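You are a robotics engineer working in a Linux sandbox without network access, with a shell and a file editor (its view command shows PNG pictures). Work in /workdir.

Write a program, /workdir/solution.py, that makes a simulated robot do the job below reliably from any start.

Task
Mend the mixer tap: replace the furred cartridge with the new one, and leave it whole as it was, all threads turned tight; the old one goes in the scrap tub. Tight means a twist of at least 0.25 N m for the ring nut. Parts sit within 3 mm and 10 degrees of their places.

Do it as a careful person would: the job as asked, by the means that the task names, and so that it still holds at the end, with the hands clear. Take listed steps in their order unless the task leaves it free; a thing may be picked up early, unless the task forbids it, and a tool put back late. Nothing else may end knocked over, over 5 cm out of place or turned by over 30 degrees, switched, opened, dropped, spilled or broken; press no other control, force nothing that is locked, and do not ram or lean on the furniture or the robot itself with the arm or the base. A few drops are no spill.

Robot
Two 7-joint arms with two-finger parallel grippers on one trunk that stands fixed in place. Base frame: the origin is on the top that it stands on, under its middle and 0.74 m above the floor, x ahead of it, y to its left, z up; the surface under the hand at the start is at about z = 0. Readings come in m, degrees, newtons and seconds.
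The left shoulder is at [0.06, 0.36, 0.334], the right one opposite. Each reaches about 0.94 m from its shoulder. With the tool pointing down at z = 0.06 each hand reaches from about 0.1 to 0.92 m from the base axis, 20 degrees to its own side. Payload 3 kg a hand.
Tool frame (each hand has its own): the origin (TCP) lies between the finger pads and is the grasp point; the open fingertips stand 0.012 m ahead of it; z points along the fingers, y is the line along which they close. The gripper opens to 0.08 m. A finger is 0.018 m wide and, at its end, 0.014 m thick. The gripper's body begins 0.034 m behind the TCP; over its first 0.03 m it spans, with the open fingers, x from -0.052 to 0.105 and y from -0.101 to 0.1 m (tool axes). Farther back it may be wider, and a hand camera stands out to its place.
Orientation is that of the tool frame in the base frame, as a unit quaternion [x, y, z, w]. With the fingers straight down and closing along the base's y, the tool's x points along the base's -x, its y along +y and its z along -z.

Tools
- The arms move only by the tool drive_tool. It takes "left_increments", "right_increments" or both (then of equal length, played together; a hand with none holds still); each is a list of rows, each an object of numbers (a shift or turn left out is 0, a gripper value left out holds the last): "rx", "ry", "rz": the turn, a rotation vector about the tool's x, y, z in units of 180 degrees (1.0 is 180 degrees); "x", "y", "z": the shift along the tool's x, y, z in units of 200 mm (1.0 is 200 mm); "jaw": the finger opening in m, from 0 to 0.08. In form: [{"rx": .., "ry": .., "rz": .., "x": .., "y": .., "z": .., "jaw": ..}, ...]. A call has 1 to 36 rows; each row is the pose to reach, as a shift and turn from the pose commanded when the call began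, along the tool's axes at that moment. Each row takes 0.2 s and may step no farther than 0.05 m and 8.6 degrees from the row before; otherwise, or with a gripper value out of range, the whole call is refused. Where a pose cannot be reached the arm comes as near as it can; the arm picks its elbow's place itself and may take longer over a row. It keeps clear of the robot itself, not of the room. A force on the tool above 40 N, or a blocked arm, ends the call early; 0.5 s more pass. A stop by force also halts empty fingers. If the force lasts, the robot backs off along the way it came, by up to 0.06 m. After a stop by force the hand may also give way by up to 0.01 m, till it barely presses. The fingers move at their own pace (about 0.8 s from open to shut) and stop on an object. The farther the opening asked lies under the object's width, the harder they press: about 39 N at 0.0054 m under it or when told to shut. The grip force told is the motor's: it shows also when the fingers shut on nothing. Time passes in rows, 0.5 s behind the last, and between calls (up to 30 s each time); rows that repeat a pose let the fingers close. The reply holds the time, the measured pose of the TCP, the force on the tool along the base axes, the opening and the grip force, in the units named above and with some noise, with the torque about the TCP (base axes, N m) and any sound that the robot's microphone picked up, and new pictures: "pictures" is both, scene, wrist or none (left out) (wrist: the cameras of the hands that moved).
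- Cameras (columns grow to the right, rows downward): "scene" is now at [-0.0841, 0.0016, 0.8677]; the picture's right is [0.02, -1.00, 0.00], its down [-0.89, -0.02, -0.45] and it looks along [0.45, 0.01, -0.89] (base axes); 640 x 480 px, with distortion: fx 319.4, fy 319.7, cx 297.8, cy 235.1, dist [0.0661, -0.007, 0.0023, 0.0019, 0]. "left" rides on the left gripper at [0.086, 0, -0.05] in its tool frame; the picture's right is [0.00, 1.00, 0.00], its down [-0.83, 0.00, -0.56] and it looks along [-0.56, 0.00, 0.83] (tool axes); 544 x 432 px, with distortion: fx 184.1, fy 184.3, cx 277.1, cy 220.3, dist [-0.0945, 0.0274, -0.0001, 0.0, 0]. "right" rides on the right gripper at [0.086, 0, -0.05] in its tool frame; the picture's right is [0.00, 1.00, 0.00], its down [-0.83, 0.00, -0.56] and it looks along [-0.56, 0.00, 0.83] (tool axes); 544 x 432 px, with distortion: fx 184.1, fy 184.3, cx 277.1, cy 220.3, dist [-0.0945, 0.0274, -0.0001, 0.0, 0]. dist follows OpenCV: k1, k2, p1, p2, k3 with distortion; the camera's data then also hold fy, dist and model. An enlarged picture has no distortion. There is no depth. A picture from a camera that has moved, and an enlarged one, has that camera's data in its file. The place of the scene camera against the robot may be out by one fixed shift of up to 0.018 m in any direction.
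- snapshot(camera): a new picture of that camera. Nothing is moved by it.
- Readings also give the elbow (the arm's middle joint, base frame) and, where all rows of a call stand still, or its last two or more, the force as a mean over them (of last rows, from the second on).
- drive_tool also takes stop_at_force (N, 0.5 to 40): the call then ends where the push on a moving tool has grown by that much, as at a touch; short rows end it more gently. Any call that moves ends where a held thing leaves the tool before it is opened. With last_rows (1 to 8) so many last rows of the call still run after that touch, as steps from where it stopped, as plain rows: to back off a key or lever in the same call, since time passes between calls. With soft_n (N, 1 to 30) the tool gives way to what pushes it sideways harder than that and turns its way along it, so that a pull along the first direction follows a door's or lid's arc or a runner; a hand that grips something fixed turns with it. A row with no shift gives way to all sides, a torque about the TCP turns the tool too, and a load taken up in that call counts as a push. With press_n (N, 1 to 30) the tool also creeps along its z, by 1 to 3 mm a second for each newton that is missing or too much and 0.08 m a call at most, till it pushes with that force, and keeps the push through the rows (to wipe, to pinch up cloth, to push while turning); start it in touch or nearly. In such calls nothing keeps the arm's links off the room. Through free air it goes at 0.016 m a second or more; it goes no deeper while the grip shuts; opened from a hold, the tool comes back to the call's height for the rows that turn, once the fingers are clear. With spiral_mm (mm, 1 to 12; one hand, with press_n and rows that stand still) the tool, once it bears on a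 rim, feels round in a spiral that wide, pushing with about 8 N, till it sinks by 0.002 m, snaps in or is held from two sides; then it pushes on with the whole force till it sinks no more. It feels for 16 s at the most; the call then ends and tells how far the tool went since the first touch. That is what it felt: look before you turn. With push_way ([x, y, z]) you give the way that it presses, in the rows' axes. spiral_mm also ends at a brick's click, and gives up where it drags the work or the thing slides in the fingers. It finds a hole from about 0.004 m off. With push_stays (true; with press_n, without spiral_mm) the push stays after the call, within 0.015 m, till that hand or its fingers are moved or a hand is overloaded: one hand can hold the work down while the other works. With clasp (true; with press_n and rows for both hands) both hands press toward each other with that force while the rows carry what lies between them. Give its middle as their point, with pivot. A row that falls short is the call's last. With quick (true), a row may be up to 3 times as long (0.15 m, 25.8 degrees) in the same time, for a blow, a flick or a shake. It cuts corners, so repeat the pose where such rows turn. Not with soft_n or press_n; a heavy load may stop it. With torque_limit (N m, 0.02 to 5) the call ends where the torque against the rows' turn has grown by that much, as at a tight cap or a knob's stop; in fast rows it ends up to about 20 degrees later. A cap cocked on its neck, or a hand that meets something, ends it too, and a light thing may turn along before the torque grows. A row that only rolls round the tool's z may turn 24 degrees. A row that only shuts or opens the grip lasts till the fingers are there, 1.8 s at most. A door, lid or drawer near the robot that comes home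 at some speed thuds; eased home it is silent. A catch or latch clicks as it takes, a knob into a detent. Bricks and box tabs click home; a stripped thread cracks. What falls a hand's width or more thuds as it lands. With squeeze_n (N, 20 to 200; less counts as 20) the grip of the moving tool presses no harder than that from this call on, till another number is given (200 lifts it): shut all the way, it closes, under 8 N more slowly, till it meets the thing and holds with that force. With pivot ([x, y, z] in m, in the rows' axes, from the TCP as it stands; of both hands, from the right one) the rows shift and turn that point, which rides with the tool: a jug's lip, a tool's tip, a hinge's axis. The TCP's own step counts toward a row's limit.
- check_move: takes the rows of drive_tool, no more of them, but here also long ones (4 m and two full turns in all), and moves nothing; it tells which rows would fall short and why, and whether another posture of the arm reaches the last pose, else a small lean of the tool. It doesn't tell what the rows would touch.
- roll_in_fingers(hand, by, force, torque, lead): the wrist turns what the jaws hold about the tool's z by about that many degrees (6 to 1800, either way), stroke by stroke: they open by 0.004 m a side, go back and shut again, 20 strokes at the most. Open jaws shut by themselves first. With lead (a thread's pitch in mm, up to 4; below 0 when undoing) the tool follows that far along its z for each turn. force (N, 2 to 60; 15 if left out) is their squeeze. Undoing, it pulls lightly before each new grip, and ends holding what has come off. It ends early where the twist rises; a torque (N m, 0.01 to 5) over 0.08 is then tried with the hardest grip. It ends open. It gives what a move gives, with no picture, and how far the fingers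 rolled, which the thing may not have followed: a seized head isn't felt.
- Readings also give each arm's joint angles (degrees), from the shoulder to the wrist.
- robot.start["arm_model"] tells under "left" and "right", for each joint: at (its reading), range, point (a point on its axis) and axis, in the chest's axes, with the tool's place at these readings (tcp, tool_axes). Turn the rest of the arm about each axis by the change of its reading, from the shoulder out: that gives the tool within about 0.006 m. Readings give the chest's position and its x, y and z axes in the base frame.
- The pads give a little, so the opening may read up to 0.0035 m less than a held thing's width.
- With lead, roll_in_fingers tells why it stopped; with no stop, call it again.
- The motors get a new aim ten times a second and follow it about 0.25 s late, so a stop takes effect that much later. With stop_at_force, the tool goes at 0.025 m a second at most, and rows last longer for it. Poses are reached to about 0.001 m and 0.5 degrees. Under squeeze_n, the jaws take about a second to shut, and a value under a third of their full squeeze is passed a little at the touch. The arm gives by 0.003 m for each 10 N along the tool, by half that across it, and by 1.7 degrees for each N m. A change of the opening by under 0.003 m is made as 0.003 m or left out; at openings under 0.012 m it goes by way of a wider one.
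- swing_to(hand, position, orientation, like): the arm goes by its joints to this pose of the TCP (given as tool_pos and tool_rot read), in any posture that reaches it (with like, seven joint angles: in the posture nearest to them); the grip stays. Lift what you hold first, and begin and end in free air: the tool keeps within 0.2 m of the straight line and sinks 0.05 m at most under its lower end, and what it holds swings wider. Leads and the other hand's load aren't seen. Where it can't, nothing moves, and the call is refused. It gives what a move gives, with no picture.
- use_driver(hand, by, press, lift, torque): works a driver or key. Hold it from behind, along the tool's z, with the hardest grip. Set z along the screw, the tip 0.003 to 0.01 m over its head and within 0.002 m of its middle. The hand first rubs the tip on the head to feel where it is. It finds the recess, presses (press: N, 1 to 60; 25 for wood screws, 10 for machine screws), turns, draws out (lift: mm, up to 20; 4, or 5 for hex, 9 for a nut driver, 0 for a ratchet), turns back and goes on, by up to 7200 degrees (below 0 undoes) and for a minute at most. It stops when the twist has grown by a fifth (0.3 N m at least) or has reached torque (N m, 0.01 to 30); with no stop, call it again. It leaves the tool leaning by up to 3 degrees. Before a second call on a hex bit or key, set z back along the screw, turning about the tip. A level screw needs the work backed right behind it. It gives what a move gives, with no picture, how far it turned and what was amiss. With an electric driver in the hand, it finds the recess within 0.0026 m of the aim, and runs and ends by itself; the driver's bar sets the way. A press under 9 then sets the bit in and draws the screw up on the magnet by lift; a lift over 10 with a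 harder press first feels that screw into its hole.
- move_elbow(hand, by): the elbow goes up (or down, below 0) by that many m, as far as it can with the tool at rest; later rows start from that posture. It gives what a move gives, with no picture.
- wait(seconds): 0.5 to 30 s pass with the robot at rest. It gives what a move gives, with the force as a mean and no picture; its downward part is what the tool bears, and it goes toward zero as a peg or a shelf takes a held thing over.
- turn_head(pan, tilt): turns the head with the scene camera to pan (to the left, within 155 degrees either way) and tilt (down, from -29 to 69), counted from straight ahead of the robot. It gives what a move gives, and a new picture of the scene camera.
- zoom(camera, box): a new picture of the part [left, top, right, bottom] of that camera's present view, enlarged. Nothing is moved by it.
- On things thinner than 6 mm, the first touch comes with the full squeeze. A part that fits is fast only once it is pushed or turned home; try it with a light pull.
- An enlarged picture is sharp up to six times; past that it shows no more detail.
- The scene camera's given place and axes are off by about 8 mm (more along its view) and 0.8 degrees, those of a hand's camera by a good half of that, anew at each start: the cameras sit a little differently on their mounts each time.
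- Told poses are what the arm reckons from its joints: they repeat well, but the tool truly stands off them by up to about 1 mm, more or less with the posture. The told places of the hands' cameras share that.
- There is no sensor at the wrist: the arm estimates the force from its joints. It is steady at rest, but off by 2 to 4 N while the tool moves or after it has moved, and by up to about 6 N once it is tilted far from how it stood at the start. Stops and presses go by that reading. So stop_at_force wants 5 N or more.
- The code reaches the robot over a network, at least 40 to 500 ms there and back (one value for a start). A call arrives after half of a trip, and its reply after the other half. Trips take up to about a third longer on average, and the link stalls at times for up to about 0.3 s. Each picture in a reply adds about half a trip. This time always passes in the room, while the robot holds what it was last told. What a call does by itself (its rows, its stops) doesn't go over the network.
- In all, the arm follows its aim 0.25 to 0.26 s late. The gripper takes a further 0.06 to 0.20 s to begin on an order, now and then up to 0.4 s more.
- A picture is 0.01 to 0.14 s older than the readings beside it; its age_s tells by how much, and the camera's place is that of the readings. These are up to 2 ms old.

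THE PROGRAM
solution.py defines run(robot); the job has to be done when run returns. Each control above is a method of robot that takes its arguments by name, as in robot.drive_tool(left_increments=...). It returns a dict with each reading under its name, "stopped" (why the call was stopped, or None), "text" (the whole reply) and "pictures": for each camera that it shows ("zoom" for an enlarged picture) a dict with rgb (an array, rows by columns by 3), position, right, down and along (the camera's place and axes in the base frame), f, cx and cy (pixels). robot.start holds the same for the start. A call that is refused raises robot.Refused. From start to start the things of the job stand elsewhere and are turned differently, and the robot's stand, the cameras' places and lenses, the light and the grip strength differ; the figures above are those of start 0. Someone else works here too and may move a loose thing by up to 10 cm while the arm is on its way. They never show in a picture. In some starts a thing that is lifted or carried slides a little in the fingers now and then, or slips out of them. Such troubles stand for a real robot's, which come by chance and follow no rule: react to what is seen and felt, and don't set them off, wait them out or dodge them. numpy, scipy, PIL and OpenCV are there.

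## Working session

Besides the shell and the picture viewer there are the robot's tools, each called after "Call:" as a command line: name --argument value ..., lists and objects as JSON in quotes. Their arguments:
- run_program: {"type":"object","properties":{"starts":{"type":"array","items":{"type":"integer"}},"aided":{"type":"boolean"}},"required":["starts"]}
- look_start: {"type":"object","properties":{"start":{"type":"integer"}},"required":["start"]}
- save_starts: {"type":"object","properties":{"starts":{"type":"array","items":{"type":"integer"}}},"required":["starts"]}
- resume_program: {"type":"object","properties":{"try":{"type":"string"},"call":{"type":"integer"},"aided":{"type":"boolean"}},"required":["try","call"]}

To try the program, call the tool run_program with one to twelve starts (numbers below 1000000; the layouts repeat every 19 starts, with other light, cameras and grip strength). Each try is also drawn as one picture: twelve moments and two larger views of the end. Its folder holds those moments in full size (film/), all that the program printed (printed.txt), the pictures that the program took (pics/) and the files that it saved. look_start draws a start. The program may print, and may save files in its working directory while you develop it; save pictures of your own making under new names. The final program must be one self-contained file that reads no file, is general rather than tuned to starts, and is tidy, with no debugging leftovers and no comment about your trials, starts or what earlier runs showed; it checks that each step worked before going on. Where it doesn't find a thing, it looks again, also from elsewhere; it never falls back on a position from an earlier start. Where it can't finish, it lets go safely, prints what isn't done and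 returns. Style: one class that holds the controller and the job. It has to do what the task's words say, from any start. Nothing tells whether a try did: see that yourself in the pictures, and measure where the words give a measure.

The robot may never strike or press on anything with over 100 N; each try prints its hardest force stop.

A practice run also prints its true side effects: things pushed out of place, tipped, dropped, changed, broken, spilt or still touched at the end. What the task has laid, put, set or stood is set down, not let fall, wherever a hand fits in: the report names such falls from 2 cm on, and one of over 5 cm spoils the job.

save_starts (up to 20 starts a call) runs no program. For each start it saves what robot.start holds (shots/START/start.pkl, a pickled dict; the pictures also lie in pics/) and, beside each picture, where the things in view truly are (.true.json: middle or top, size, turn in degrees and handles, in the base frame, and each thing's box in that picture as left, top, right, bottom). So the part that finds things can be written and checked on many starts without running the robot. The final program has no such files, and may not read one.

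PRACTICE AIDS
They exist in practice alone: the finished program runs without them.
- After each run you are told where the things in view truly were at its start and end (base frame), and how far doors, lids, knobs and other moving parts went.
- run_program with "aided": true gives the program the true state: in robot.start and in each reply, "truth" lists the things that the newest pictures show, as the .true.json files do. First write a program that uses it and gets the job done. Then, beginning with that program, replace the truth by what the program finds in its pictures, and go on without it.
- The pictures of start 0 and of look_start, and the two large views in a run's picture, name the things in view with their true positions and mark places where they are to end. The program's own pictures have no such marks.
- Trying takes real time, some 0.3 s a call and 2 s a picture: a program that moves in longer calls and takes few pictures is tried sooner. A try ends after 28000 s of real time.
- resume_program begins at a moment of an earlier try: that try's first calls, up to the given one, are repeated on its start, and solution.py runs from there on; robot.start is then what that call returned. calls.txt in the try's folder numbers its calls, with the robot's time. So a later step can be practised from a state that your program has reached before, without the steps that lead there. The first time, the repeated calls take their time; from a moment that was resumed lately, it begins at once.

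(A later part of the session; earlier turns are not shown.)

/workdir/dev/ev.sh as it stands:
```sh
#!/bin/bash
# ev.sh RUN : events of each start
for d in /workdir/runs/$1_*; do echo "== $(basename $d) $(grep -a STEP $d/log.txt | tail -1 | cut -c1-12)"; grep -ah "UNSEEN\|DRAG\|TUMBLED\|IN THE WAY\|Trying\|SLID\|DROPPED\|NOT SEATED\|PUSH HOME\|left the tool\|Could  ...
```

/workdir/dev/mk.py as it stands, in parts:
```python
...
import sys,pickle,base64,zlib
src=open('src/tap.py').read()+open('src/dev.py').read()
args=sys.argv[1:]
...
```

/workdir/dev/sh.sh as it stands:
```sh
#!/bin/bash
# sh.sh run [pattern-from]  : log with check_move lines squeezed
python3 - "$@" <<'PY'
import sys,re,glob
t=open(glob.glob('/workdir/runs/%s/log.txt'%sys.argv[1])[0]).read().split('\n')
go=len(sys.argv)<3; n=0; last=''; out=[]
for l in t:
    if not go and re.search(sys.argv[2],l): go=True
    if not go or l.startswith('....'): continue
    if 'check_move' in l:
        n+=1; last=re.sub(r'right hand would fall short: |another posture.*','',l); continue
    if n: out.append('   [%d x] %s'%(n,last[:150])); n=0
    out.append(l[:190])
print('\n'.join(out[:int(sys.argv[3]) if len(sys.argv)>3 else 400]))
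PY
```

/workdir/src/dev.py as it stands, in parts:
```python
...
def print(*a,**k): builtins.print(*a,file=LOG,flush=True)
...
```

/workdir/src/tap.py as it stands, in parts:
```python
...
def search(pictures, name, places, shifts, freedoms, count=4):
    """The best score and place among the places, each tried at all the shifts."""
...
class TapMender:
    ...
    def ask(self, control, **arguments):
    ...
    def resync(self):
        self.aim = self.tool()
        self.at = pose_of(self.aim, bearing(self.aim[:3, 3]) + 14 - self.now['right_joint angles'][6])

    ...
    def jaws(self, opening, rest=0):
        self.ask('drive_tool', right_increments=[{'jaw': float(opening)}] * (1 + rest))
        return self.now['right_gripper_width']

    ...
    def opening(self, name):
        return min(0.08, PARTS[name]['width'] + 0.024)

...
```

```bash
cd /workdir; cp src/tap_v3.py solution.py; dev/ev.sh 048 150 | grep -v SLID
```

```text
== 048_start308  904.3 #635 
 194.9 #159   POSTURE True drive_tool [-54.2, -17.9, 116.0, 140.6, 28.8, 35.0, 39.4] ['pick']
 199.6 #163   POSTURE False drive_tool [-20.1, -9.8, 79.4, 139.8, 14.1, 42.9, 49.5] ['pick']
 221.3 #176   POSTURE True drive_tool [-40.3, -11.0, 100.4, 140.8, 17.7, 38.5, 47.0] ['pick']
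 379.5 #266   POSTURE False drive_tool [-23.5, -46.5, 67.1, 126.0, 42.7, 79.6, 26.8] []
 384.7 #270   UNWOUND [-132.9, -28.8, 129.7, 145.5, 56.5, 26.4, -21.8] [57.4, -13.3, 1.6, 129.1, 0.5, 64.2, 59.8]
 692.9 #463   UNWOUND [11.4, -4.5, 47.7, 139.7, 5.0, 43.2, 55.7] [57.9, -13.0, 1.2, 128.9, 0.2, 64.3, 59.8]
Trying again: the adapter is no longer where it was.
== 048_start320  882.1 #593 
 399.7 #279   POSTURE True drive_tool [-83.2, 9.5, 135.1, 125.4, -5.2, 65.7, 24.3] []
 407.5 #282   UNWOUND [-85.6, 22.7, 65.3, 147.8, -142.6, 2.0, -78.5] [-107.3, 1.7, 164.6, 116.3, -0.5, 65.0, 58.1]
 413.1 #284   POSTURE False drive_tool [-76.0, 15.3, 71.6, 139.2, -23.8, 38.3, 16.6] ['pick', 'inspect']
 469.2 #326   UNWOUND [5.9, 12.3, 52.3, 125.8, -12.8, 47.4, -23.4] [54.5, -1.5, 2.7, 116.0, 0.2, 65.5, 57.3]
== 048_start321  991.6 #637 
 433.1 #273   UNWOUND [0.1, -2.0, 51.0, 158.2, 3.8, 22.9, -3.0] [51.0, 6.4, 9.2, 106.2, -0.9, 68.1, 60.0]
== 048_start322 1022.1 #564 
 200.0 #128   POSTURE True drive_tool [-35.6, -15.2, 102.7, 135.2, 22.0, 43.7, 51.6] ['pick']
 222.7 #141   POSTURE False drive_tool [-29.9, 18.4, 23.7, 143.9, -21.0, 20.3, 12.8] ['park', 'set_down']
 241.3 #150   POSTURE True drive_tool [-38.1, -13.0, 105.6, 135.8, 18.6, 42.1, 54.2] ['pick']
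 437.2 #244   POSTURE False drive_tool [-26.4, -58.5, 70.0, 120.4, 53.1, 89.2, 28.1] []
 444.2 #248   UNWOUND [-130.4, -15.7, 126.3, 163.9, 63.1, 14.1, -65.0] [65.1, -9.4, 2.0, 125.1, 0.2, 64.2, 67.3]
 575.6 #328   POSTURE True drive_tool [130.0, 7.1, -63.0, 135.8, 9.7, 41.6, 60.6] ['insert']
 593.6 #336   POSTURE False drive_tool [95.5, 11.1, -27.6, 137.3, 9.2, 33.3, -97.8] ['screw']
 603.1 #339   POSTURE True drive_tool [111.3, 13.7, -43.0, 137.1, 17.3, 33.9, 7.7] ['screw']
 608.7 #341   POSTURE False drive_tool [90.9, 10.8, -23.2, 137.4, 7.4, 33.0, -120.2] ['screw']
 616.2 #343   POSTURE True drive_tool [111.2, 14.0, -42.9, 136.9, 17.7, 34.0, 7.6] ['screw']
 621.7 #345   POSTURE False drive_tool [90.8, 10.9, -23.0, 137.3, 7.6, 33.0, -120.1] ['screw']
 629.6 #347   POSTURE True drive_tool [111.9, 14.2, -43.5, 137.0, 17.9, 33.7, 7.5] ['screw']
 635.5 #349   POSTURE False drive_tool [91.8, 11.1, -24.1, 137.3, 8.5, 33.0, -121.2] ['screw']
 643.9 #351   POSTURE True drive_tool [109.6, 13.7, -41.2, 137.1, 17.0, 33.5, 7.9] ['screw']
 649.8 #353   POSTURE False drive_tool [92.0, 11.2, -24.2, 137.4, 8.5, 32.7, -120.9] ['screw']
 659.4 #355   POSTURE True drive_tool [110.1, 14.1, -41.8, 136.9, 17.2, 33.8, 7.9] ['screw']
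 664.9 #357   POSTURE False drive_tool [89.5, 11.0, -21.8, 137.3, 7.6, 32.8, -120.5] ['screw']
 673.5 #359   POSTURE True drive_tool [110.3, 13.9, -41.9, 137.1, 17.4, 33.5, 7.9] ['screw']
 679.4 #361   POSTURE False drive_tool [90.6, 11.3, -22.8, 137.3, 8.6, 32.6, -121.1] ['screw']
 687.6 #363   POSTURE True drive_tool [107.9, 13.8, -39.6, 137.0, 16.5, 33.2, 8.3] ['screw']
 694.0 #365   POSTURE False drive_tool [88.2, 11.1, -20.5, 137.5, 7.0, 32.2, -119.9] ['screw']
 703.2 #367   POSTURE True drive_tool [107.9, 13.9, -39.6, 137.1, 16.7, 33.2, 5.9] ['screw']
 732.9 #385   POSTURE False drive_tool [88.7, 11.3, -21.0, 137.4, 7.7, 32.3, -121.1] ['screw']
== 048_start323  850.6 #592 
Trying again: the new cartridge does not go onto its seat.
== 048_start324  916.2 #561 
 426.4 #265   UNWOUND [-19.5, -20.0, 53.7, 167.4, 25.1, 43.6, -17.8] [51.5, -8.6, 2.7, 124.3, 0.6, 64.2, 53.9]
== 048_start325  949.9 #603 
 930.8 #591   PUSH HOME handle False
== 048_start326  853.8 #546 
== 048_start327 1029.4 #621 
 221.3 #152   POSTURE True drive_tool [-53.0, -18.7, 114.9, 140.4, 30.4, 35.2, 37.5] ['pick']
 227.3 #156   POSTURE False drive_tool [-21.3, -10.9, 80.8, 139.6, 15.9, 43.2, 47.6] ['pick']
 255.9 #173   POSTURE True drive_tool [-40.0, -13.2, 100.3, 140.4, 21.3, 39.1, 43.7] ['pick']
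 439.7 #267   POSTURE False drive_tool [-25.2, -47.9, 67.9, 125.2, 43.8, 81.0, 24.9] []
 446.0 #271   UNWOUND [-130.1, -30.6, 127.3, 145.2, 59.6, 28.1, -24.8] [56.6, -13.0, 2.4, 128.9, 0.6, 64.1, 58.8]
 795.0 #461   UNWOUND [13.2, -3.9, 45.9, 139.3, 4.3, 43.7, 55.1] [56.6, -13.3, 2.4, 129.1, 0.6, 64.1, 58.4]
== 048_start341  922.4 #605 
 117.0 #93   POSTURE True drive_tool [-42.2, -16.9, 109.9, 135.9, 24.5, 41.1, 49.4] ['pick']
 127.3 #100   POSTURE False drive_tool [-28.0, 11.0, 25.7, 159.4, -24.5, 11.8, 21.3] ['park', 'set_down']
 142.1 #109   POSTURE True drive_tool [-33.3, -15.9, 100.3, 135.0, 22.4, 44.7, 51.0] ['pick']
 159.1 #122   POSTURE False drive_tool [-53.0, 9.3, 36.2, 165.7, -38.6, 8.8, 21.8] ['park', 'set_down']
 175.3 #132   POSTURE True move_elbow [-49.5, -6.8, 116.7, 136.4, 9.3, 40.8, 60.5] ['pick']
 199.6 #150   POSTURE False drive_tool [-75.2, 40.5, 64.0, 141.1, -66.1, 39.5, 42.0] ['park', 'set_down']
 376.9 #241   POSTURE True move_elbow [-38.0, -6.6, 105.0, 135.6, 9.4, 43.3, 60.2] ['pick']
 418.1 #276   POSTURE False swing_to [63.3, -9.1, 3.5, 124.9, 0.4, 64.4, 66.4] []
 418.1 #276   UNWOUND [-58.0, 18.3, 124.6, 168.9, -33.8, 27.8, 22.8] [63.3, -9.1, 3.5, 124.9, 0.4, 64.4, 66.4]
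 487.9 #324   POSTURE True drive_tool [83.5, -6.4, -102.9, 159.0, -17.1, 20.6, -12.7] ['pick', 'inspect']
 490.9 #327   POSTURE False drive_tool [42.3, -16.2, -76.2, 168.5, -47.0, 22.0, -33.4] ['pick']
 510.3 #341   POSTURE True drive_tool [152.4, 37.8, -87.5, 133.6, 48.4, 55.2, -12.1] ['insert']
 531.8 #356   POSTURE False drive_tool [99.0, 11.4, -31.1, 137.6, 10.4, 32.9, -122.5] ['screw']
 540.3 #358   POSTURE True drive_tool [122.7, 17.1, -53.9, 136.7, 24.0, 35.5, 3.2] ['screw']
 545.8 #360   POSTURE False drive_tool [97.8, 11.6, -30.0, 137.2, 10.2, 33.3, -122.5] ['screw']
 554.2 #362   POSTURE True drive_tool [115.1, 14.7, -46.7, 137.0, 19.3, 34.4, -23.5] ['screw']
 580.2 #381   POSTURE False drive_tool [97.1, 11.5, -29.3, 137.3, 10.1, 33.2, -122.5] ['screw']
 587.4 #383   POSTURE True drive_tool [120.5, 16.6, -51.8, 136.8, 23.3, 34.9, 3.5] ['screw']
 592.9 #385   POSTURE False drive_tool [96.8, 11.6, -29.0, 137.3, 10.4, 33.1, -122.7] ['screw']
 600.9 #387   POSTURE True drive_tool [118.5, 16.1, -49.9, 136.9, 22.2, 34.5, 3.9] ['screw']
 606.4 #389   POSTURE False drive_tool [96.1, 11.5, -28.2, 137.4, 9.5, 32.7, -122.0] ['screw']
 640.9 #412   POSTURE True drive_tool [113.8, 14.9, -45.3, 137.0, 19.3, 33.9, 6.3] ['screw']
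 646.3 #414   POSTURE False drive_tool [92.7, 11.2, -24.9, 137.6, 8.9, 32.5, -121.4] ['screw']
 654.5 #416   POSTURE True drive_tool [113.6, 14.9, -45.1, 137.0, 18.9, 33.8, 6.7] ['screw']
 659.5 #418   POSTURE False drive_tool [94.3, 11.6, -26.5, 137.4, 9.8, 32.8, -122.2] ['screw']
 667.3 #420   POSTURE True drive_tool [112.9, 14.8, -44.4, 137.2, 19.0, 33.4, 6.4] ['screw']
 672.3 #422   POSTURE False drive_tool [93.7, 11.6, -25.9, 137.4, 9.1, 32.4, -121.4] ['screw']
 678.7 #424   POSTURE True drive_tool [105.2, 13.3, -37.0, 137.2, 14.5, 33.1, -42.2] ['screw']
 688.9 #431   POSTURE False drive_tool [91.2, 11.4, -23.5, 137.4, 8.2, 32.4, -121.3] ['screw']
== 048_start343  812.2 #555 
 378.5 #266   UNWOUND [-15.8, -17.9, 47.3, 167.7, 21.0, 42.2, -15.3] [52.0, -8.5, 2.1, 124.1, 0.6, 64.4, 54.5]
== 048_start346 1006.4 #600 
 183.4 #130   POSTURE True drive_tool [-48.7, -13.7, 109.5, 140.5, 21.5, 37.0, 43.8] ['pick']
 188.4 #134   POSTURE False drive_tool [-28.1, -6.4, 87.7, 140.2, 9.7, 40.6, 52.1] ['pick']
 222.9 #155   POSTURE True drive_tool [-53.0, -18.7, 115.0, 140.4, 30.2, 35.5, 37.3] ['pick']
 232.6 #162   POSTURE False drive_tool [-21.2, -10.2, 80.6, 139.6, 14.9, 43.2, 47.9] ['pick']
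 263.1 #178   UNWOUND [-90.2, 2.4, 65.6, 169.9, -14.3, 9.4, -11.1] [57.4, -13.2, 1.7, 129.1, 0.1, 63.9, 58.5]
 809.6 #470   POSTURE True drive_tool [148.5, 52.5, -93.6, 135.3, 59.5, 66.6, 32.2] ['insert']
 854.2 #497   POSTURE False swing_to [36.9, -14.2, 21.0, 129.2, 5.2, 64.0, 54.6] []
 854.2 #497   UNWOUND [160.7, 13.7, -101.6, 138.8, 18.9, 45.8, -45.3] [36.9, -14.2, 21.0, 129.2, 5.2, 64.0, 54.6]
```

```bash
cd /workdir; dev/sh.sh 048_start323 "STEP put_on new" 48; echo ------; dev/sh.sh 048_start325 "STEP put_on adapter" 45
```

```text
 359.9 #251 STEP put_on new cartridge
 359.9 #251   LOSE new cartridge ['pick']
 364.1 #255   inspect new cartridge [0.2975 0.0513 0.    ] [] q 0.75 at [0.2979 0.0504 0.    ] yaw 29.1 tilt 0.0 | err [-0.3  0.7 -0.5] yaw 0 tilt 0
 364.1 #255   options new cartridge 404 [[44.5, 0.049, 15.0, 0.0, 0.0], [49.5, 0.049, 30.0, 0.0, 0.0], [52.556, 0.049, 0.0, 0.0, 0.0]]
 364.1 #256   grasp new cartridge [ 0.0489 15.      0.      0.    ] [ 0.2979  0.0504  0.119  44.0502 -0.    ]
 368.4 #259   look new cartridge q 0.76 at [0.2981 0.0501 0.0009] yaw 29.7 tilt 0.0 | err [-0.   0.4  0.4] yaw 1 tilt 0
 376.9 #266   hold new cartridge q 0.73 seen-grasp [-1.4  0.1  0.9] pitch 0.7  err [0.2 0.2 0.4] yaw 1 tilt 0
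 383.7 #273   hold new cartridge q 0.72 seen-grasp [-1.   0.1  1.1] pitch 0.0  err [0.3 0.5 0.3] yaw 1 tilt 0
 393.3 #278       drive_tool stopped in row 24 : force z 0.1574 F [1.4, 0.3, -0.5] w 0.0234
 394.7 #279       drive_tool stopped in row 4 : force z 0.1574 F [1.3, 0.1, -0.2] w 0.0234
 394.7 #279   descend False over 4.2 side [ 0.5 -0. ] [ 0.3053  0.2004  0.1532 14.1675 -0.1686]
 400.7 #280       drive_tool the right tool went since the first touch: [-0.0001, -0.0006, -0.0001] | stopped in row 9 : it sank and bears again, or is held from two sides; the commanded pos
 403.6 #282       drive_tool stopped in row 7 : force z 0.1574 F [-0.3, -1.7, -1.4] w 0.0234
 405.1 #283       drive_tool stopped in row 4 : force z 0.1573 F [0.4, -0.8, -0.7] w 0.0234
 405.1 #283   descend False over 4.1 side [0.2 0.5] [ 0.3055  0.2     0.1532 14.1675 -0.1686]
Trying again: the new cartridge does not go onto its seat.
 411.6 #289   hold new cartridge q 0.80 seen-grasp [-0.8 -0.   4.3] pitch 0.4  err [0.3 0.6 4.3] yaw -2 tilt 1
 411.6 #289   SLID 3.3 [ 0.2 -0.1  3.8] [ 0.1  0.4 -2.1]
 415.3 #294   hold new cartridge q 0.81 seen-grasp [-1.   0.1  0.6] pitch 0.3  err [0.4 0.4 0.5] yaw 1 tilt 1
 420.3 #296       drive_tool stopped in row 9 : force z 0.0625 F [0.6, 0.2, 0.8] w 0.0234
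 420.3 #296   descend True over 0.8 side [-0.2 -0.2] [ 0.34    0.04    0.0617 12.0293 -0.5169]
 423.2 #299   look new cartridge q 0.77 at [0.34   0.0392 0.    ] yaw -0.8 tilt 0.0 | err [ 0.7  0.2 -0.5] yaw 0 tilt 0
 424.6 #300   LOSE new cartridge ['pick']
 427.2 #304   inspect new cartridge [0.34   0.0392 0.    ] [] q 0.77 at [0.3395 0.0394 0.    ] yaw -1.3 tilt 0.0 | err [ 0.2  0.5 -0.5] yaw -0 tilt 0
 427.2 #304   options new cartridge 395 [[39.5, 0.049, 0.0, 0.0, 0.0], [44.5, 0.049, 15.0, 0.0, 0.0], [44.5, 0.049, -15.0, 0.0, 0.0]]
 427.2 #305   grasp new cartridge [0.049 0.    0.    0.   ] [ 0.3395  0.0394  0.119  -1.3439 -0.    ]
 431.3 #308   look new cartridge q 0.78 at [0.3395 0.0391 0.0007] yaw -1.1 tilt 0.0 | err [0.2 0.2 0.2] yaw -0 tilt 0
 437.1 #312   hold new cartridge q 0.76 seen-grasp [-1.3  0.1  0.8] pitch 0.8  err [0.2 0.2 0.2] yaw -0 tilt 0
 443.7 #319   hold new cartridge q 0.75 seen-grasp [-0.9  0.   0.8] pitch 0.4  err [-0.1  0.5  0.6] yaw -0 tilt 0
 450.4 #321   descend True over 0.1 side [0.4 0.2] [ 0.305   0.2003  0.1536 -1.0775 -0.    ]
 453.7 #322       drive_tool stopped in row 14 : force z 0.1536 F [-0.2, -0.5, -0.7] w 0.0238
 453.7 #322   pressed by 0.1 of 0.1 [-0.2, -0.5, -0.7]
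 463.3 #332   on tap? new cartridge q 0.68 at [0.3052 0.2007 0.0956] yaw -2.0 tilt 0.0 | err [-0.1  0.7  0.1] yaw -1 tilt 0
 463.3 #332   SEATED new cartridge [0.2 0.3 0.3]
 463.3 #332 STEP put_on nut
 463.3 #332   LOSE nut ['pick']
 469.8 #336   inspect nut [ 0.5047 -0.3056  0.    ] [] q 1.01 at [ 0.5042 -0.3053  0.    ] yaw -0.7 tilt 0.0 | err [0.2 0.7 0.3] yaw 46 tilt 0
 469.8 #336   options nut 370 [[27.25, 0.073, 0.0, 0.0, 0.0], [28.029, 0.073, 30.0, 0.0, 0.0], [32.25, 0.072, -15.0, 0.0, 0.0]]
 469.8 #337   grasp nut [0.0726 0.     0.     0.    ] [ 0.5042 -0.3053  0.055  -0.6935 -0.    ]
 475.4 #340   look nut q 0.92 at [ 0.5042 -0.3053  0.0002] yaw -0.7 tilt 0.0 | err [0.2 0.7 0.5] yaw 46 tilt 0
 485.3 #349   hold nut q 0.83 seen-grasp [0.5 0.  0. ] pitch 0.3  err [ 0.2 -0.1  0.5] yaw 45 tilt 0
 494.5 #356   hold nut q 0.82 seen-grasp [0.3 0.  0.1] pitch 0.1  err [0.  0.6 0.6] yaw 45 tilt 0
 503.7 #360       drive_tool stopped in row 28 : force z 0.1469 F [1.0, 0.2, 0.0] w 0.0479
 503.7 #360   descend True over 5.1 side [ 0. -0.] [ 0.3049  0.2003  0.1418 -0.687  -0.1132]
 610.0 #395       drive_tool stopped in row 23 : the torque grew by the amount asked; the commanded pose is now the measured one z 0.141 F [0.6, 1.9, -1.3] w 0.0483
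 630.3 #412   tighten by 32 twist 0.66 [0.27, 0.25, 0.41, 0.37, 0.05, 0.5, 0.44, 0.51, 0.49, 0.28, 0.39, 0.25, 0.2, 0.48, 0.51, 0.71, -0.05] grip 34.3
 638.6 #416       drive_tool stopped in row 2 : the torque grew by the amount asked; the commanded pose is now the measured one z 0.1418 F [1.4, -0.6, -1.5] w 0.0479
 647.0 #423   tighten by 12 twist 0.70 [0.13, 0.14, 0.42, 0.16, 0.46, 0.65, -0.14] grip 33.6
------
 826.1 #510 STEP put_on adapter
 826.1 #510   LOSE adapter ['pick']
 830.7 #514   inspect adapter [ 0.2951 -0.0797  0.    ] [] q 0.76 at [ 0.2949 -0.0798  0.    ] yaw -0.1 tilt 0.0 | err [-1.1  0.2  0. ] yaw -0 tilt 0
 830.7 #514   options adapter 48 [[38.0, 0.039, 0.0, 0.0, 0.0], [68.0, 0.039, 90.0, 0.0, 0.0], [78.0, 0.023, 0.0, 0.0, 0.0]]
 830.7 #515   grasp adapter [0.0389 0.     0.     0.    ] [ 0.2949 -0.0798  0.056  -0.1239 -0.    ]
 835.7 #518   look adapter q 0.76 at [ 0.2948 -0.0799 -0.    ] yaw 0.1 tilt 0.0 | err [-1.2  0.1 -0. ] yaw 0 tilt 0
 846.4 #527   hold adapter q 0.71 seen-grasp [ 0.6 -0.  -0.5] pitch 1.2  err [-1.2 -0.2 -0. ] yaw 0 tilt 0
 855.2 #534   hold adapter q 0.75 seen-grasp [-0.6 -0.1  0.1] pitch 0.8  err [-0.9 -0.7 -0.5] yaw 0 tilt 0
 862.4 #539       drive_tool stopped in row 8 : force z 0.1866 F [-1.8, -0.6, 2.7] w 0.0146
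 862.4 #539   descend True over 7.6 side [-0.   0.1] [ 0.2544  0.1998  0.179   0.7548 -0.1146]
 867.7 #540       drive_tool stopped in row 23 : force z 0.1787 F [-2.4, -3.0, 2.1] w 0.0146
 867.7 #540   pressed by 7.9 of 7.6 [-2.4, -3.0, 2.1]
 878.4 #550   on tap? adapter q 0.71 at [0.2542 0.1998 0.1631] yaw 1.7 tilt 0.0 | err [-0.8 -0.2  0.1] yaw 1 tilt 0
 878.4 #550   SEATED adapter [-0.1 -0.1  0.1]
 878.4 #550 STEP put_on handle
 878.4 #550   LOSE handle ['pick']
 882.7 #554   inspect handle [0.3097 0.0101 0.    ] [] q 0.82 at [0.3094 0.01   0.    ] yaw -0.5 tilt 0.0 | err [-0.1 -0.7  0. ] yaw -1 tilt 0
 882.7 #554   options handle 285 [[15.5, 0.07, 0.0, 0.0, 0.0], [20.5, 0.07, 15.0, 0.0, 0.0], [20.5, 0.07, -15.0, 0.0, 0.0]]
 882.7 #555   grasp handle [0.07 0.   0.   0.  ] [ 0.3094  0.01    0.075  -0.5324 -0.    ]
 888.3 #558   look handle q 0.78 at [0.3094 0.0101 0.0001] yaw -0.4 tilt 0.0 | err [-0.1 -0.6  0.1] yaw -0 tilt 0
 896.0 #563       drive_tool stopped in row 1 : the force on the tool passed its limit at 40 N (the readings are from after the stop); the commanded pose is now the measured one z 0.0199 F [
 896.0 #564   hold handle q 0.75 seen-grasp [ 0.2 -0.2  0. ] pitch 0.7  err [0.9 0.4 0.1] yaw -0 tilt 0
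 904.2 #571   hold handle q 0.70 seen-grasp [-0.  -0.1  0.4] pitch 0.4  err [ 0.7  0.1 -0. ] yaw -1 tilt 0
 904.2 #571   SLID 0.6 [-0.1  0.   0.2] [-0.  -0.3 -0.4]
 907.2 #575   hold handle q 0.70 seen-grasp [ 0.  -0.2  0.2] pitch 0.4  err [ 0.1 -0.   0.1] yaw -0 tilt 0
 914.8 #579   descend True over -2.6 side [0.2 0.3] [0.2545 0.1998 0.176  0.5391 0.1059]
 920.1 #581   pressed by 11.8 of -2.6 [-1.9, -2.6, 1.7]
 930.8 #591   on tap? handle q 0.74 at [0.2543 0.2    0.1571] yaw 2.0 tilt 0.0 | err [-0.2  0.7  0.1] yaw -1 tilt 0
 930.8 #591   PUSH HOME handle False
 940.9 #594       drive_tool heard: snap | stopped in row 20 : force z 0.1985 F [-1.5, 0.3, 1.0] w 0.0026
 940.9 #594   pressed by 3.6 of 3.1 [-1.5, 0.3, 1.0]
 949.9 #603   on tap? handle q 0.66 at [0.2543 0.1999 0.1556] yaw 0.9 tilt 0.0 | err [-0.2  1.3 -0.4] yaw -2 tilt 0
 949.9 #603   SEATED handle [ 0.   0.1 -0.4]
 949.9 #603 STEP scrap old cartridge
 949.9 #603 STEP withdraw
The tap is whole again with the new cartridge in it, and the old one is in the tub.
real 966 s cpu 41 s
```

```bash
cd /workdir; python - <<'E'
import glob,re
for f in sorted(glob.glob('runs/0[34]*/log.txt')):
    if int(f[5:8])<37: continue
    L=open(f,errors='ignore').read().split('\n'); step=''
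    for i,l in enumerate(L):
        if 'STEP' in l: step=l.split('STEP')[1]
        m=re.search(r'row (\d+) : the force on the tool passed its limit at (\d+)',l) 
        if m and not l.startswith('Trying'): print(f[5:17],step,'row',m[1],m[2],'N',l[l.rfind(' z '):][:50],'| next:',L[i+1][13:70])
E
grep -a "^ *[0-9.]* #28[0-9] " runs/048_start323/log.txt | cut -c1-420
```

```text
037_start0/l  take_stock row 23 40 N  z 0.0673 F [2.5, 0.4, -0.3] w 0.048 | next: RR the arm was stopped on its way: stopped in row 23 (rig
040_start216  put_on adapter row 16 40 N  z 0.1796 F [0.0, -2.9, 3.1] w 0.0151 | next:  pressed by 1.7 of 2.2 [0.0, -2.9, 3.1]
041_start217  scrap old cartridge row 7 42 N  z 0.0624 F [-1.4, -1.6, -0.1] w 0.0238 | next:  descend True over 1.0 side [ 0.7 -0.1] [ 0.2184 -0.1066 
042_start226  take_off adapter row 1 40 N  z 0.0142 F [-0.2, 0.5, 0.9] w 0.0232 | next:  the fingers did not close on the adapter.
048_start323  put_on adapter row 15 48 N  z 0.1783 F [3.1, -1.0, -0.1] w 0.015 | next:  pressed by 3.1 of 2.5 [3.1, -1.0, -0.1]
048_start325  put_on handle row 1 40 N  z 0.0199 F [-2.0, -0.5, -2.1] w 0.046 | next:  hold handle q 0.75 seen-grasp [ 0.2 -0.2  0. ] pitch 0.7
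 400.7 #280       drive_tool the right tool went since the first touch: [-0.0001, -0.0006, -0.0001] | stopped in row 9 : it sank and bears again, or is held from two sides; the commanded pose is now the measured one z 0.1573 F [1.2, 1.0, -0.4] w 0.0234
 403.6 #282       drive_tool stopped in row 7 : force z 0.1574 F [-0.3, -1.7, -1.4] w 0.0234
 405.1 #283       drive_tool stopped in row 4 : force z 0.1573 F [0.4, -0.8, -0.7] w 0.0234
 405.1 #283   descend False over 4.1 side [0.2 0.5] [ 0.3055  0.2     0.1532 14.1675 -0.1686]
 411.6 #289   hold new cartridge q 0.80 seen-grasp [-0.8 -0.   4.3] pitch 0.4  err [0.3 0.6 4.3] yaw -2 tilt 1
 411.6 #289   SLID 3.3 [ 0.2 -0.1  3.8] [ 0.1  0.4 -2.1]
```

```bash
cd /workdir; python - <<'E'
s=open('src/tap.py').read()
def R(a,b):
    global s
    assert s.count(a)==1,(s.count(a),a)
    s=s.replace(a,b)
R('''        self.ask('drive_tool', right_increments=[{'jaw': float(opening)}] * (1 + rest))
        return self.now''','''        """Moves the fingers, once more if a stop has halted them; returns their opening."""
        for _ in range(2):
            if not self.ask('drive_tool', right_increments=[{'jaw': float(opening)}] * (1 + rest))['stopped']:
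                break
            self.resync()
        return self.now''')
open('src/tap.py','w').write(s)
E
sed -i 's/POSTURE\\|UNWOUND\\|//' dev/ev.sh; python dev/mk.py src/drop.py
```

```text
(no output)
```

Call:
run_program --starts '[210,222,226,229,231,232,233,234,235,236,237,238]' --aided true

```text
start 210: the program ran to its end; ended at 1300 s after 910 calls; force stops 1, the hardest at 40 N; side effects: none; picture: runs/049_start210/film.png
truly, at the start (base frame, m): new cartridge middle [0.273, -0.073, 0.04], turned 28.0 degrees; dome cover middle [0.355, 0.05, 0.135], turned -90.0 degrees; mixer handle middle [0.318, 0.05, 0.174], turned -90.0 degrees; scrap tub top [0.308, -0.241, 0.004], turned 26.0 degrees; leaflet middle [0.567, -0.037, 0.133], turned -96.0 degrees
truly, at the end (base frame, m): new cartridge middle [0.354, 0.05, 0.134], turned -91.0 degrees; dome cover middle [0.355, 0.05, 0.135], turned -91.0 degrees; mixer handle middle [0.318, 0.05, 0.174], turned -91.0 degrees; furred cartridge middle [0.303, -0.245, 0.044], turned -64.0 degrees; scrap tub top [0.308, -0.241, 0.004], turned 26.0 degrees; leaflet middle [0.567, -0.037, 0.133], turned -96.0 degrees; scrap tub middle [0.308, -0.241, 0.02], turned 26.0 degrees
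The tap is whole again with the new cartridge in it, and the old one is in the tub.

start 222: the program ran to its end; ended at 1670 s after 1118 calls; force stops 1, the hardest at 40 N; side effects: none; picture: runs/049_start222/film.png
truly, at the start (base frame, m): new cartridge middle [0.401, -0.079, 0.04], turned 92.0 degrees; dome cover middle [0.355, 0.1, 0.135], turned -90.0 degrees; mixer handle middle [0.318, 0.1, 0.174], turned -90.0 degrees; scrap tub top [0.203, -0.086, 0.004], turned 128.0 degrees; leaflet middle [0.585, 0.085, 0.133], turned -79.0 degrees
truly, at the end (base frame, m): new cartridge middle [0.353, 0.1, 0.134], turned -91.0 degrees; dome cover middle [0.355, 0.1, 0.135], turned -97.0 degrees; mixer handle middle [0.318, 0.1, 0.174], turned -91.0 degrees; furred cartridge middle [0.206, -0.086, 0.044], turned -28.0 degrees; scrap tub top [0.203, -0.086, 0.004], turned 128.0 degrees; leaflet middle [0.585, 0.085, 0.133], turned -79.0 degrees; scrap tub middle [0.203, -0.086, 0.02], turned 128.0 degrees
The tap is whole again with the new cartridge in it, and the old one is in the tub.

start 226: the program ran to its end; ended at 1242 s after 851 calls; force stops 0; side effects: none; picture: runs/049_start226/film.png
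truly, at the start (base frame, m): new cartridge middle [0.202, 0.187, 0.04], turned 39.0 degrees; dome cover middle [0.355, 0.15, 0.135], turned -90.0 degrees; mixer handle middle [0.318, 0.15, 0.174], turned -90.0 degrees; scrap tub top [0.307, -0.067, 0.004], turned 32.0 degrees; leaflet middle [0.58, 0.147, 0.133], turned -83.0 degrees
truly, at the end (base frame, m): dome cover middle [0.355, 0.15, 0.135], turned -90.0 degrees; mixer handle middle [0.318, 0.15, 0.174], turned -89.0 degrees; furred cartridge middle [0.303, -0.066, 0.044], turned -46.0 degrees; scrap tub top [0.307, -0.067, 0.004], turned 32.0 degrees; leaflet middle [0.58, 0.147, 0.133], turned -83.0 degrees; scrap tub middle [0.307, -0.067, 0.02], turned 32.0 degrees
The tap is whole again with the new cartridge in it, and the old one is in the tub.

start 229: the program ran to its end; ended at 1258 s after 1135 calls; force stops 0; side effects: none; picture: runs/049_start229/film.png
truly, at the start (base frame, m): new cartridge middle [0.273, -0.073, 0.04], turned 28.0 degrees; dome cover middle [0.355, 0.05, 0.135], turned -90.0 degrees; mixer handle middle [0.318, 0.05, 0.174], turned -90.0 degrees; scrap tub top [0.308, -0.241, 0.004], turned 26.0 degrees
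truly, at the end (base frame, m): new cartridge middle [0.273, -0.073, 0.04], turned 28.0 degrees; hot stop ring middle [0.445, -0.411, 0.005], turned -90.0 degrees; stem adapter middle [0.4, -0.35, 0.008], turned -61.0 degrees; ring nut middle [0.491, -0.455, 0.007], turned -128.0 degrees; dome cover middle [0.369, -0.456, 0.017], turned -90.0 degrees; mixer handle middle [0.334, 0.249, 0.018], turned -90.0 degrees; furred cartridge middle [0.563, -0.484, 0.04], turned -124.0 degrees; scrap tub top [0.308, -0.241, 0.004], turned 26.0 degrees; scrap tub middle [0.308, -0.241, 0.02], turned 26.0 degrees
Could not scrap the old cartridge: there is no place to set the old cartridge down. Not done: scrap the old cartridge, fit the new cartridge, fit the nut, fit the dome, fit the ring, fit the adapter,

start 231: the program ran to its end; ended at 991 s after 682 calls; force stops 0; side effects: none; picture: runs/049_start231/film.png
truly, at the start (base frame, m): new cartridge middle [0.36, 0.01, 0.04], turned -115.0 degrees; dome cover middle [0.355, 0.15, 0.135], turned -90.0 degrees; mixer handle middle [0.318, 0.15, 0.174], turned -90.0 degrees; scrap tub top [0.369, -0.174, 0.004], turned -167.0 degrees; leaflet middle [0.67, 0.094, 0.133], turned -90.0 degrees
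truly, at the end (base frame, m): new cartridge middle [0.353, 0.15, 0.134], turned -90.0 degrees; dome cover middle [0.355, 0.15, 0.135], turned -12.0 degrees; mixer handle middle [0.318, 0.15, 0.174], turned -90.0 degrees; furred cartridge middle [0.365, -0.172, 0.044], turned -59.0 degrees; scrap tub top [0.368, -0.175, 0.004], turned -167.0 degrees; leaflet middle [0.67, 0.094, 0.133], turned -90.0 degrees; scrap tub middle [0.368, -0.175, 0.02], turned -167.0 degrees
The tap is whole again with the new cartridge in it, and the old one is in the tub.

start 232: the program ran to its end; ended at 1369 s after 878 calls; force stops 1, the hardest at 40 N; side effects: none; picture: runs/049_start232/film.png
truly, at the start (base frame, m): new cartridge middle [0.173, -0.158, 0.04], turned 153.0 degrees; dome cover middle [0.305, 0.05, 0.135], turned -90.0 degrees; mixer handle middle [0.268, 0.05, 0.174], turned -90.0 degrees; scrap tub top [0.318, -0.135, 0.004], turned -79.0 degrees; leaflet middle [0.516, -0.035, 0.133], turned -89.0 degrees
truly, at the end (base frame, m): dome cover middle [0.305, 0.05, 0.135], turned 1.0 degrees; mixer handle middle [0.268, 0.05, 0.174], turned -90.0 degrees; furred cartridge middle [0.323, -0.131, 0.044], turned -49.0 degrees; scrap tub top [0.318, -0.135, 0.004], turned -79.0 degrees; leaflet middle [0.516, -0.035, 0.133], turned -89.0 degrees; scrap tub middle [0.318, -0.135, 0.02], turned -79.0 degrees
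The tap is whole again with the new cartridge in it, and the old one is in the tub.

start 233: the program ran to its end; ended at 1315 s after 840 calls; force stops 1, the hardest at 40 N; side effects: none; picture: runs/049_start233/film.png
truly, at the start (base frame, m): new cartridge middle [0.406, 0.008, 0.04], turned 26.0 degrees; dome cover middle [0.355, 0.2, 0.135], turned -90.0 degrees; mixer handle middle [0.318, 0.2, 0.174], turned -90.0 degrees; scrap tub top [0.235, -0.148, 0.004], turned -79.0 degrees; leaflet middle [0.643, 0.177, 0.133], turned -84.0 degrees
truly, at the end (base frame, m): new cartridge middle [0.354, 0.2, 0.134], turned -92.0 degrees; dome cover middle [0.355, 0.2, 0.135], turned -86.0 degrees; mixer handle middle [0.318, 0.2, 0.174], turned -90.0 degrees; furred cartridge middle [0.259, -0.127, 0.044], turned -40.0 degrees; scrap tub top [0.235, -0.148, 0.004], turned -79.0 degrees; leaflet middle [0.643, 0.177, 0.133], turned -84.0 degrees
The tap is whole again with the new cartridge in it, and the old one is in the tub.

start 234: the program ran to its end; ended at 1084 s after 656 calls; force stops 0; side effects: none; picture: runs/049_start234/film.png
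truly, at the start (base frame, m): new cartridge middle [0.112, 0.016, 0.04], turned 35.0 degrees; dome cover middle [0.355, 0.1, 0.135], turned -90.0 degrees; mixer handle middle [0.318, 0.1, 0.174], turned -90.0 degrees; scrap tub top [0.409, -0.103, 0.004], turned -74.0 degrees; leaflet middle [0.638, 0.114, 0.133], turned -91.0 degrees
truly, at the end (base frame, m): dome cover middle [0.355, 0.1, 0.135], turned -90.0 degrees; mixer handle middle [0.318, 0.1, 0.174], turned -89.0 degrees; furred cartridge middle [0.414, -0.099, 0.044], turned -54.0 degrees; scrap tub top [0.409, -0.103, 0.004], turned -74.0 degrees; leaflet middle [0.638, 0.114, 0.133], turned -91.0 degrees; scrap tub middle [0.409, -0.103, 0.02], turned -74.0 degrees
The tap is whole again with the new cartridge in it, and the old one is in the tub.

start 235: the program ran to its end; ended at 1569 s after 1091 calls; force stops 0; side effects: none; picture: runs/049_start235/film.png
truly, at the start (base frame, m): new cartridge middle [0.221, 0.084, 0.04], turned 17.0 degrees; dome cover middle [0.355, 0.2, 0.135], turned -90.0 degrees; mixer handle middle [0.318, 0.2, 0.174], turned -90.0 degrees; scrap tub top [0.267, -0.169, 0.004], turned -107.0 degrees; leaflet middle [0.613, 0.213, 0.133], turned -103.0 degrees
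truly, at the end (base frame, m): new cartridge middle [0.221, 0.084, 0.04], turned 17.0 degrees; hot stop ring middle [0.413, -0.156, 0.005], turned -60.0 degrees; stem adapter middle [0.459, -0.096, 0.008], turned -30.0 degrees; ring nut middle [0.4, -0.245, 0.007], turned -131.0 degrees; dome cover middle [0.519, -0.156, 0.017], turned -90.0 degrees; mixer handle middle [0.543, -0.245, 0.018], turned -90.0 degrees; furred cartridge middle [0.438, -0.39, 0.017], turned -120.0 degrees; scrap tub top [0.266, -0.169, 0.004], turned -106.0 degrees; scrap tub middle [0.266, -0.169, 0.02], turned -106.0 degrees
Could not scrap the old cartridge: the fingers did not close on the old cartridge. Not done: scrap the old cartridge, fit the new cartridge, fit the nut, fit the dome, fit the ring, fit the adapter, f

start 236: the program ran to its end; ended at 1213 s after 808 calls; force stops 0; side effects: none; picture: runs/049_start236/film.png
truly, at the start (base frame, m): new cartridge middle [0.358, -0.125, 0.04], turned -113.0 degrees; dome cover middle [0.355, 0.1, 0.135], turned -90.0 degrees; mixer handle middle [0.318, 0.1, 0.174], turned -90.0 degrees; scrap tub top [0.213, -0.113, 0.004], turned -74.0 degrees; leaflet middle [0.64, 0.04, 0.133], turned -84.0 degrees
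truly, at the end (base frame, m): new cartridge middle [0.353, 0.1, 0.135], turned -90.0 degrees; dome cover middle [0.355, 0.1, 0.135], turned 168.0 degrees; mixer handle middle [0.318, 0.1, 0.174], turned -89.0 degrees; furred cartridge middle [0.227, -0.109, 0.044], turned -32.0 degrees; scrap tub top [0.207, -0.115, 0.004], turned -70.0 degrees; leaflet middle [0.64, 0.04, 0.133], turned -84.0 degrees; scrap tub middle [0.207, -0.115, 0.02], turned -70.0 degrees
The tap is whole again with the new cartridge in it, and the old one is in the tub.

start 237: the program ran to its end; ended at 1898 s after 1277 calls; force stops 0; side effects: none; picture: runs/049_start237/film.png
truly, at the start (base frame, m): new cartridge middle [0.266, 0.037, 0.04], turned 164.0 degrees; dome cover middle [0.355, 0.1, 0.135], turned -90.0 degrees; mixer handle middle [0.318, 0.1, 0.174], turned -90.0 degrees; scrap tub top [0.369, -0.256, 0.004], turned -64.0 degrees; leaflet middle [0.556, 0.093, 0.133], turned -78.0 degrees; scrap tub middle [0.369, -0.256, 0.02], turned -64.0 degrees
truly, at the end (base frame, m): 
Could not take off the adapter: the adapter is nowhere to be seen. Not done: take off the adapter, take off the ring, take off the dome, take off the nut, scrap the old cartridge, fit the new cartridg

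start 238: the program ran to its end; ended at 2475 s after 1598 calls; force stops 0; side effects: none; picture: runs/049_start238/film.png
truly, at the start (base frame, m): new cartridge middle [0.262, -0.143, 0.04], turned -176.0 degrees; dome cover middle [0.355, 0.1, 0.135], turned -90.0 degrees; mixer handle middle [0.318, 0.1, 0.174], turned -90.0 degrees; scrap tub top [0.168, 0.101, 0.004], turned 51.0 degrees; leaflet middle [0.562, 0.225, 0.133], turned -80.0 degrees
truly, at the end (base frame, m): dome cover middle [0.355, 0.1, 0.135], turned -102.0 degrees; mixer handle middle [0.318, 0.099, 0.174], turned -89.0 degrees; furred cartridge middle [0.152, 0.115, 0.044], turned 48.0 degrees; scrap tub top [0.168, 0.101, 0.004], turned 51.0 degrees; leaflet middle [0.562, 0.225, 0.133], turned -80.0 degrees; scrap tub middle [0.168, 0.101, 0.02], turned 51.0 degrees
The tap is whole again with the new cartridge in it, and the old one is in the tub.
```

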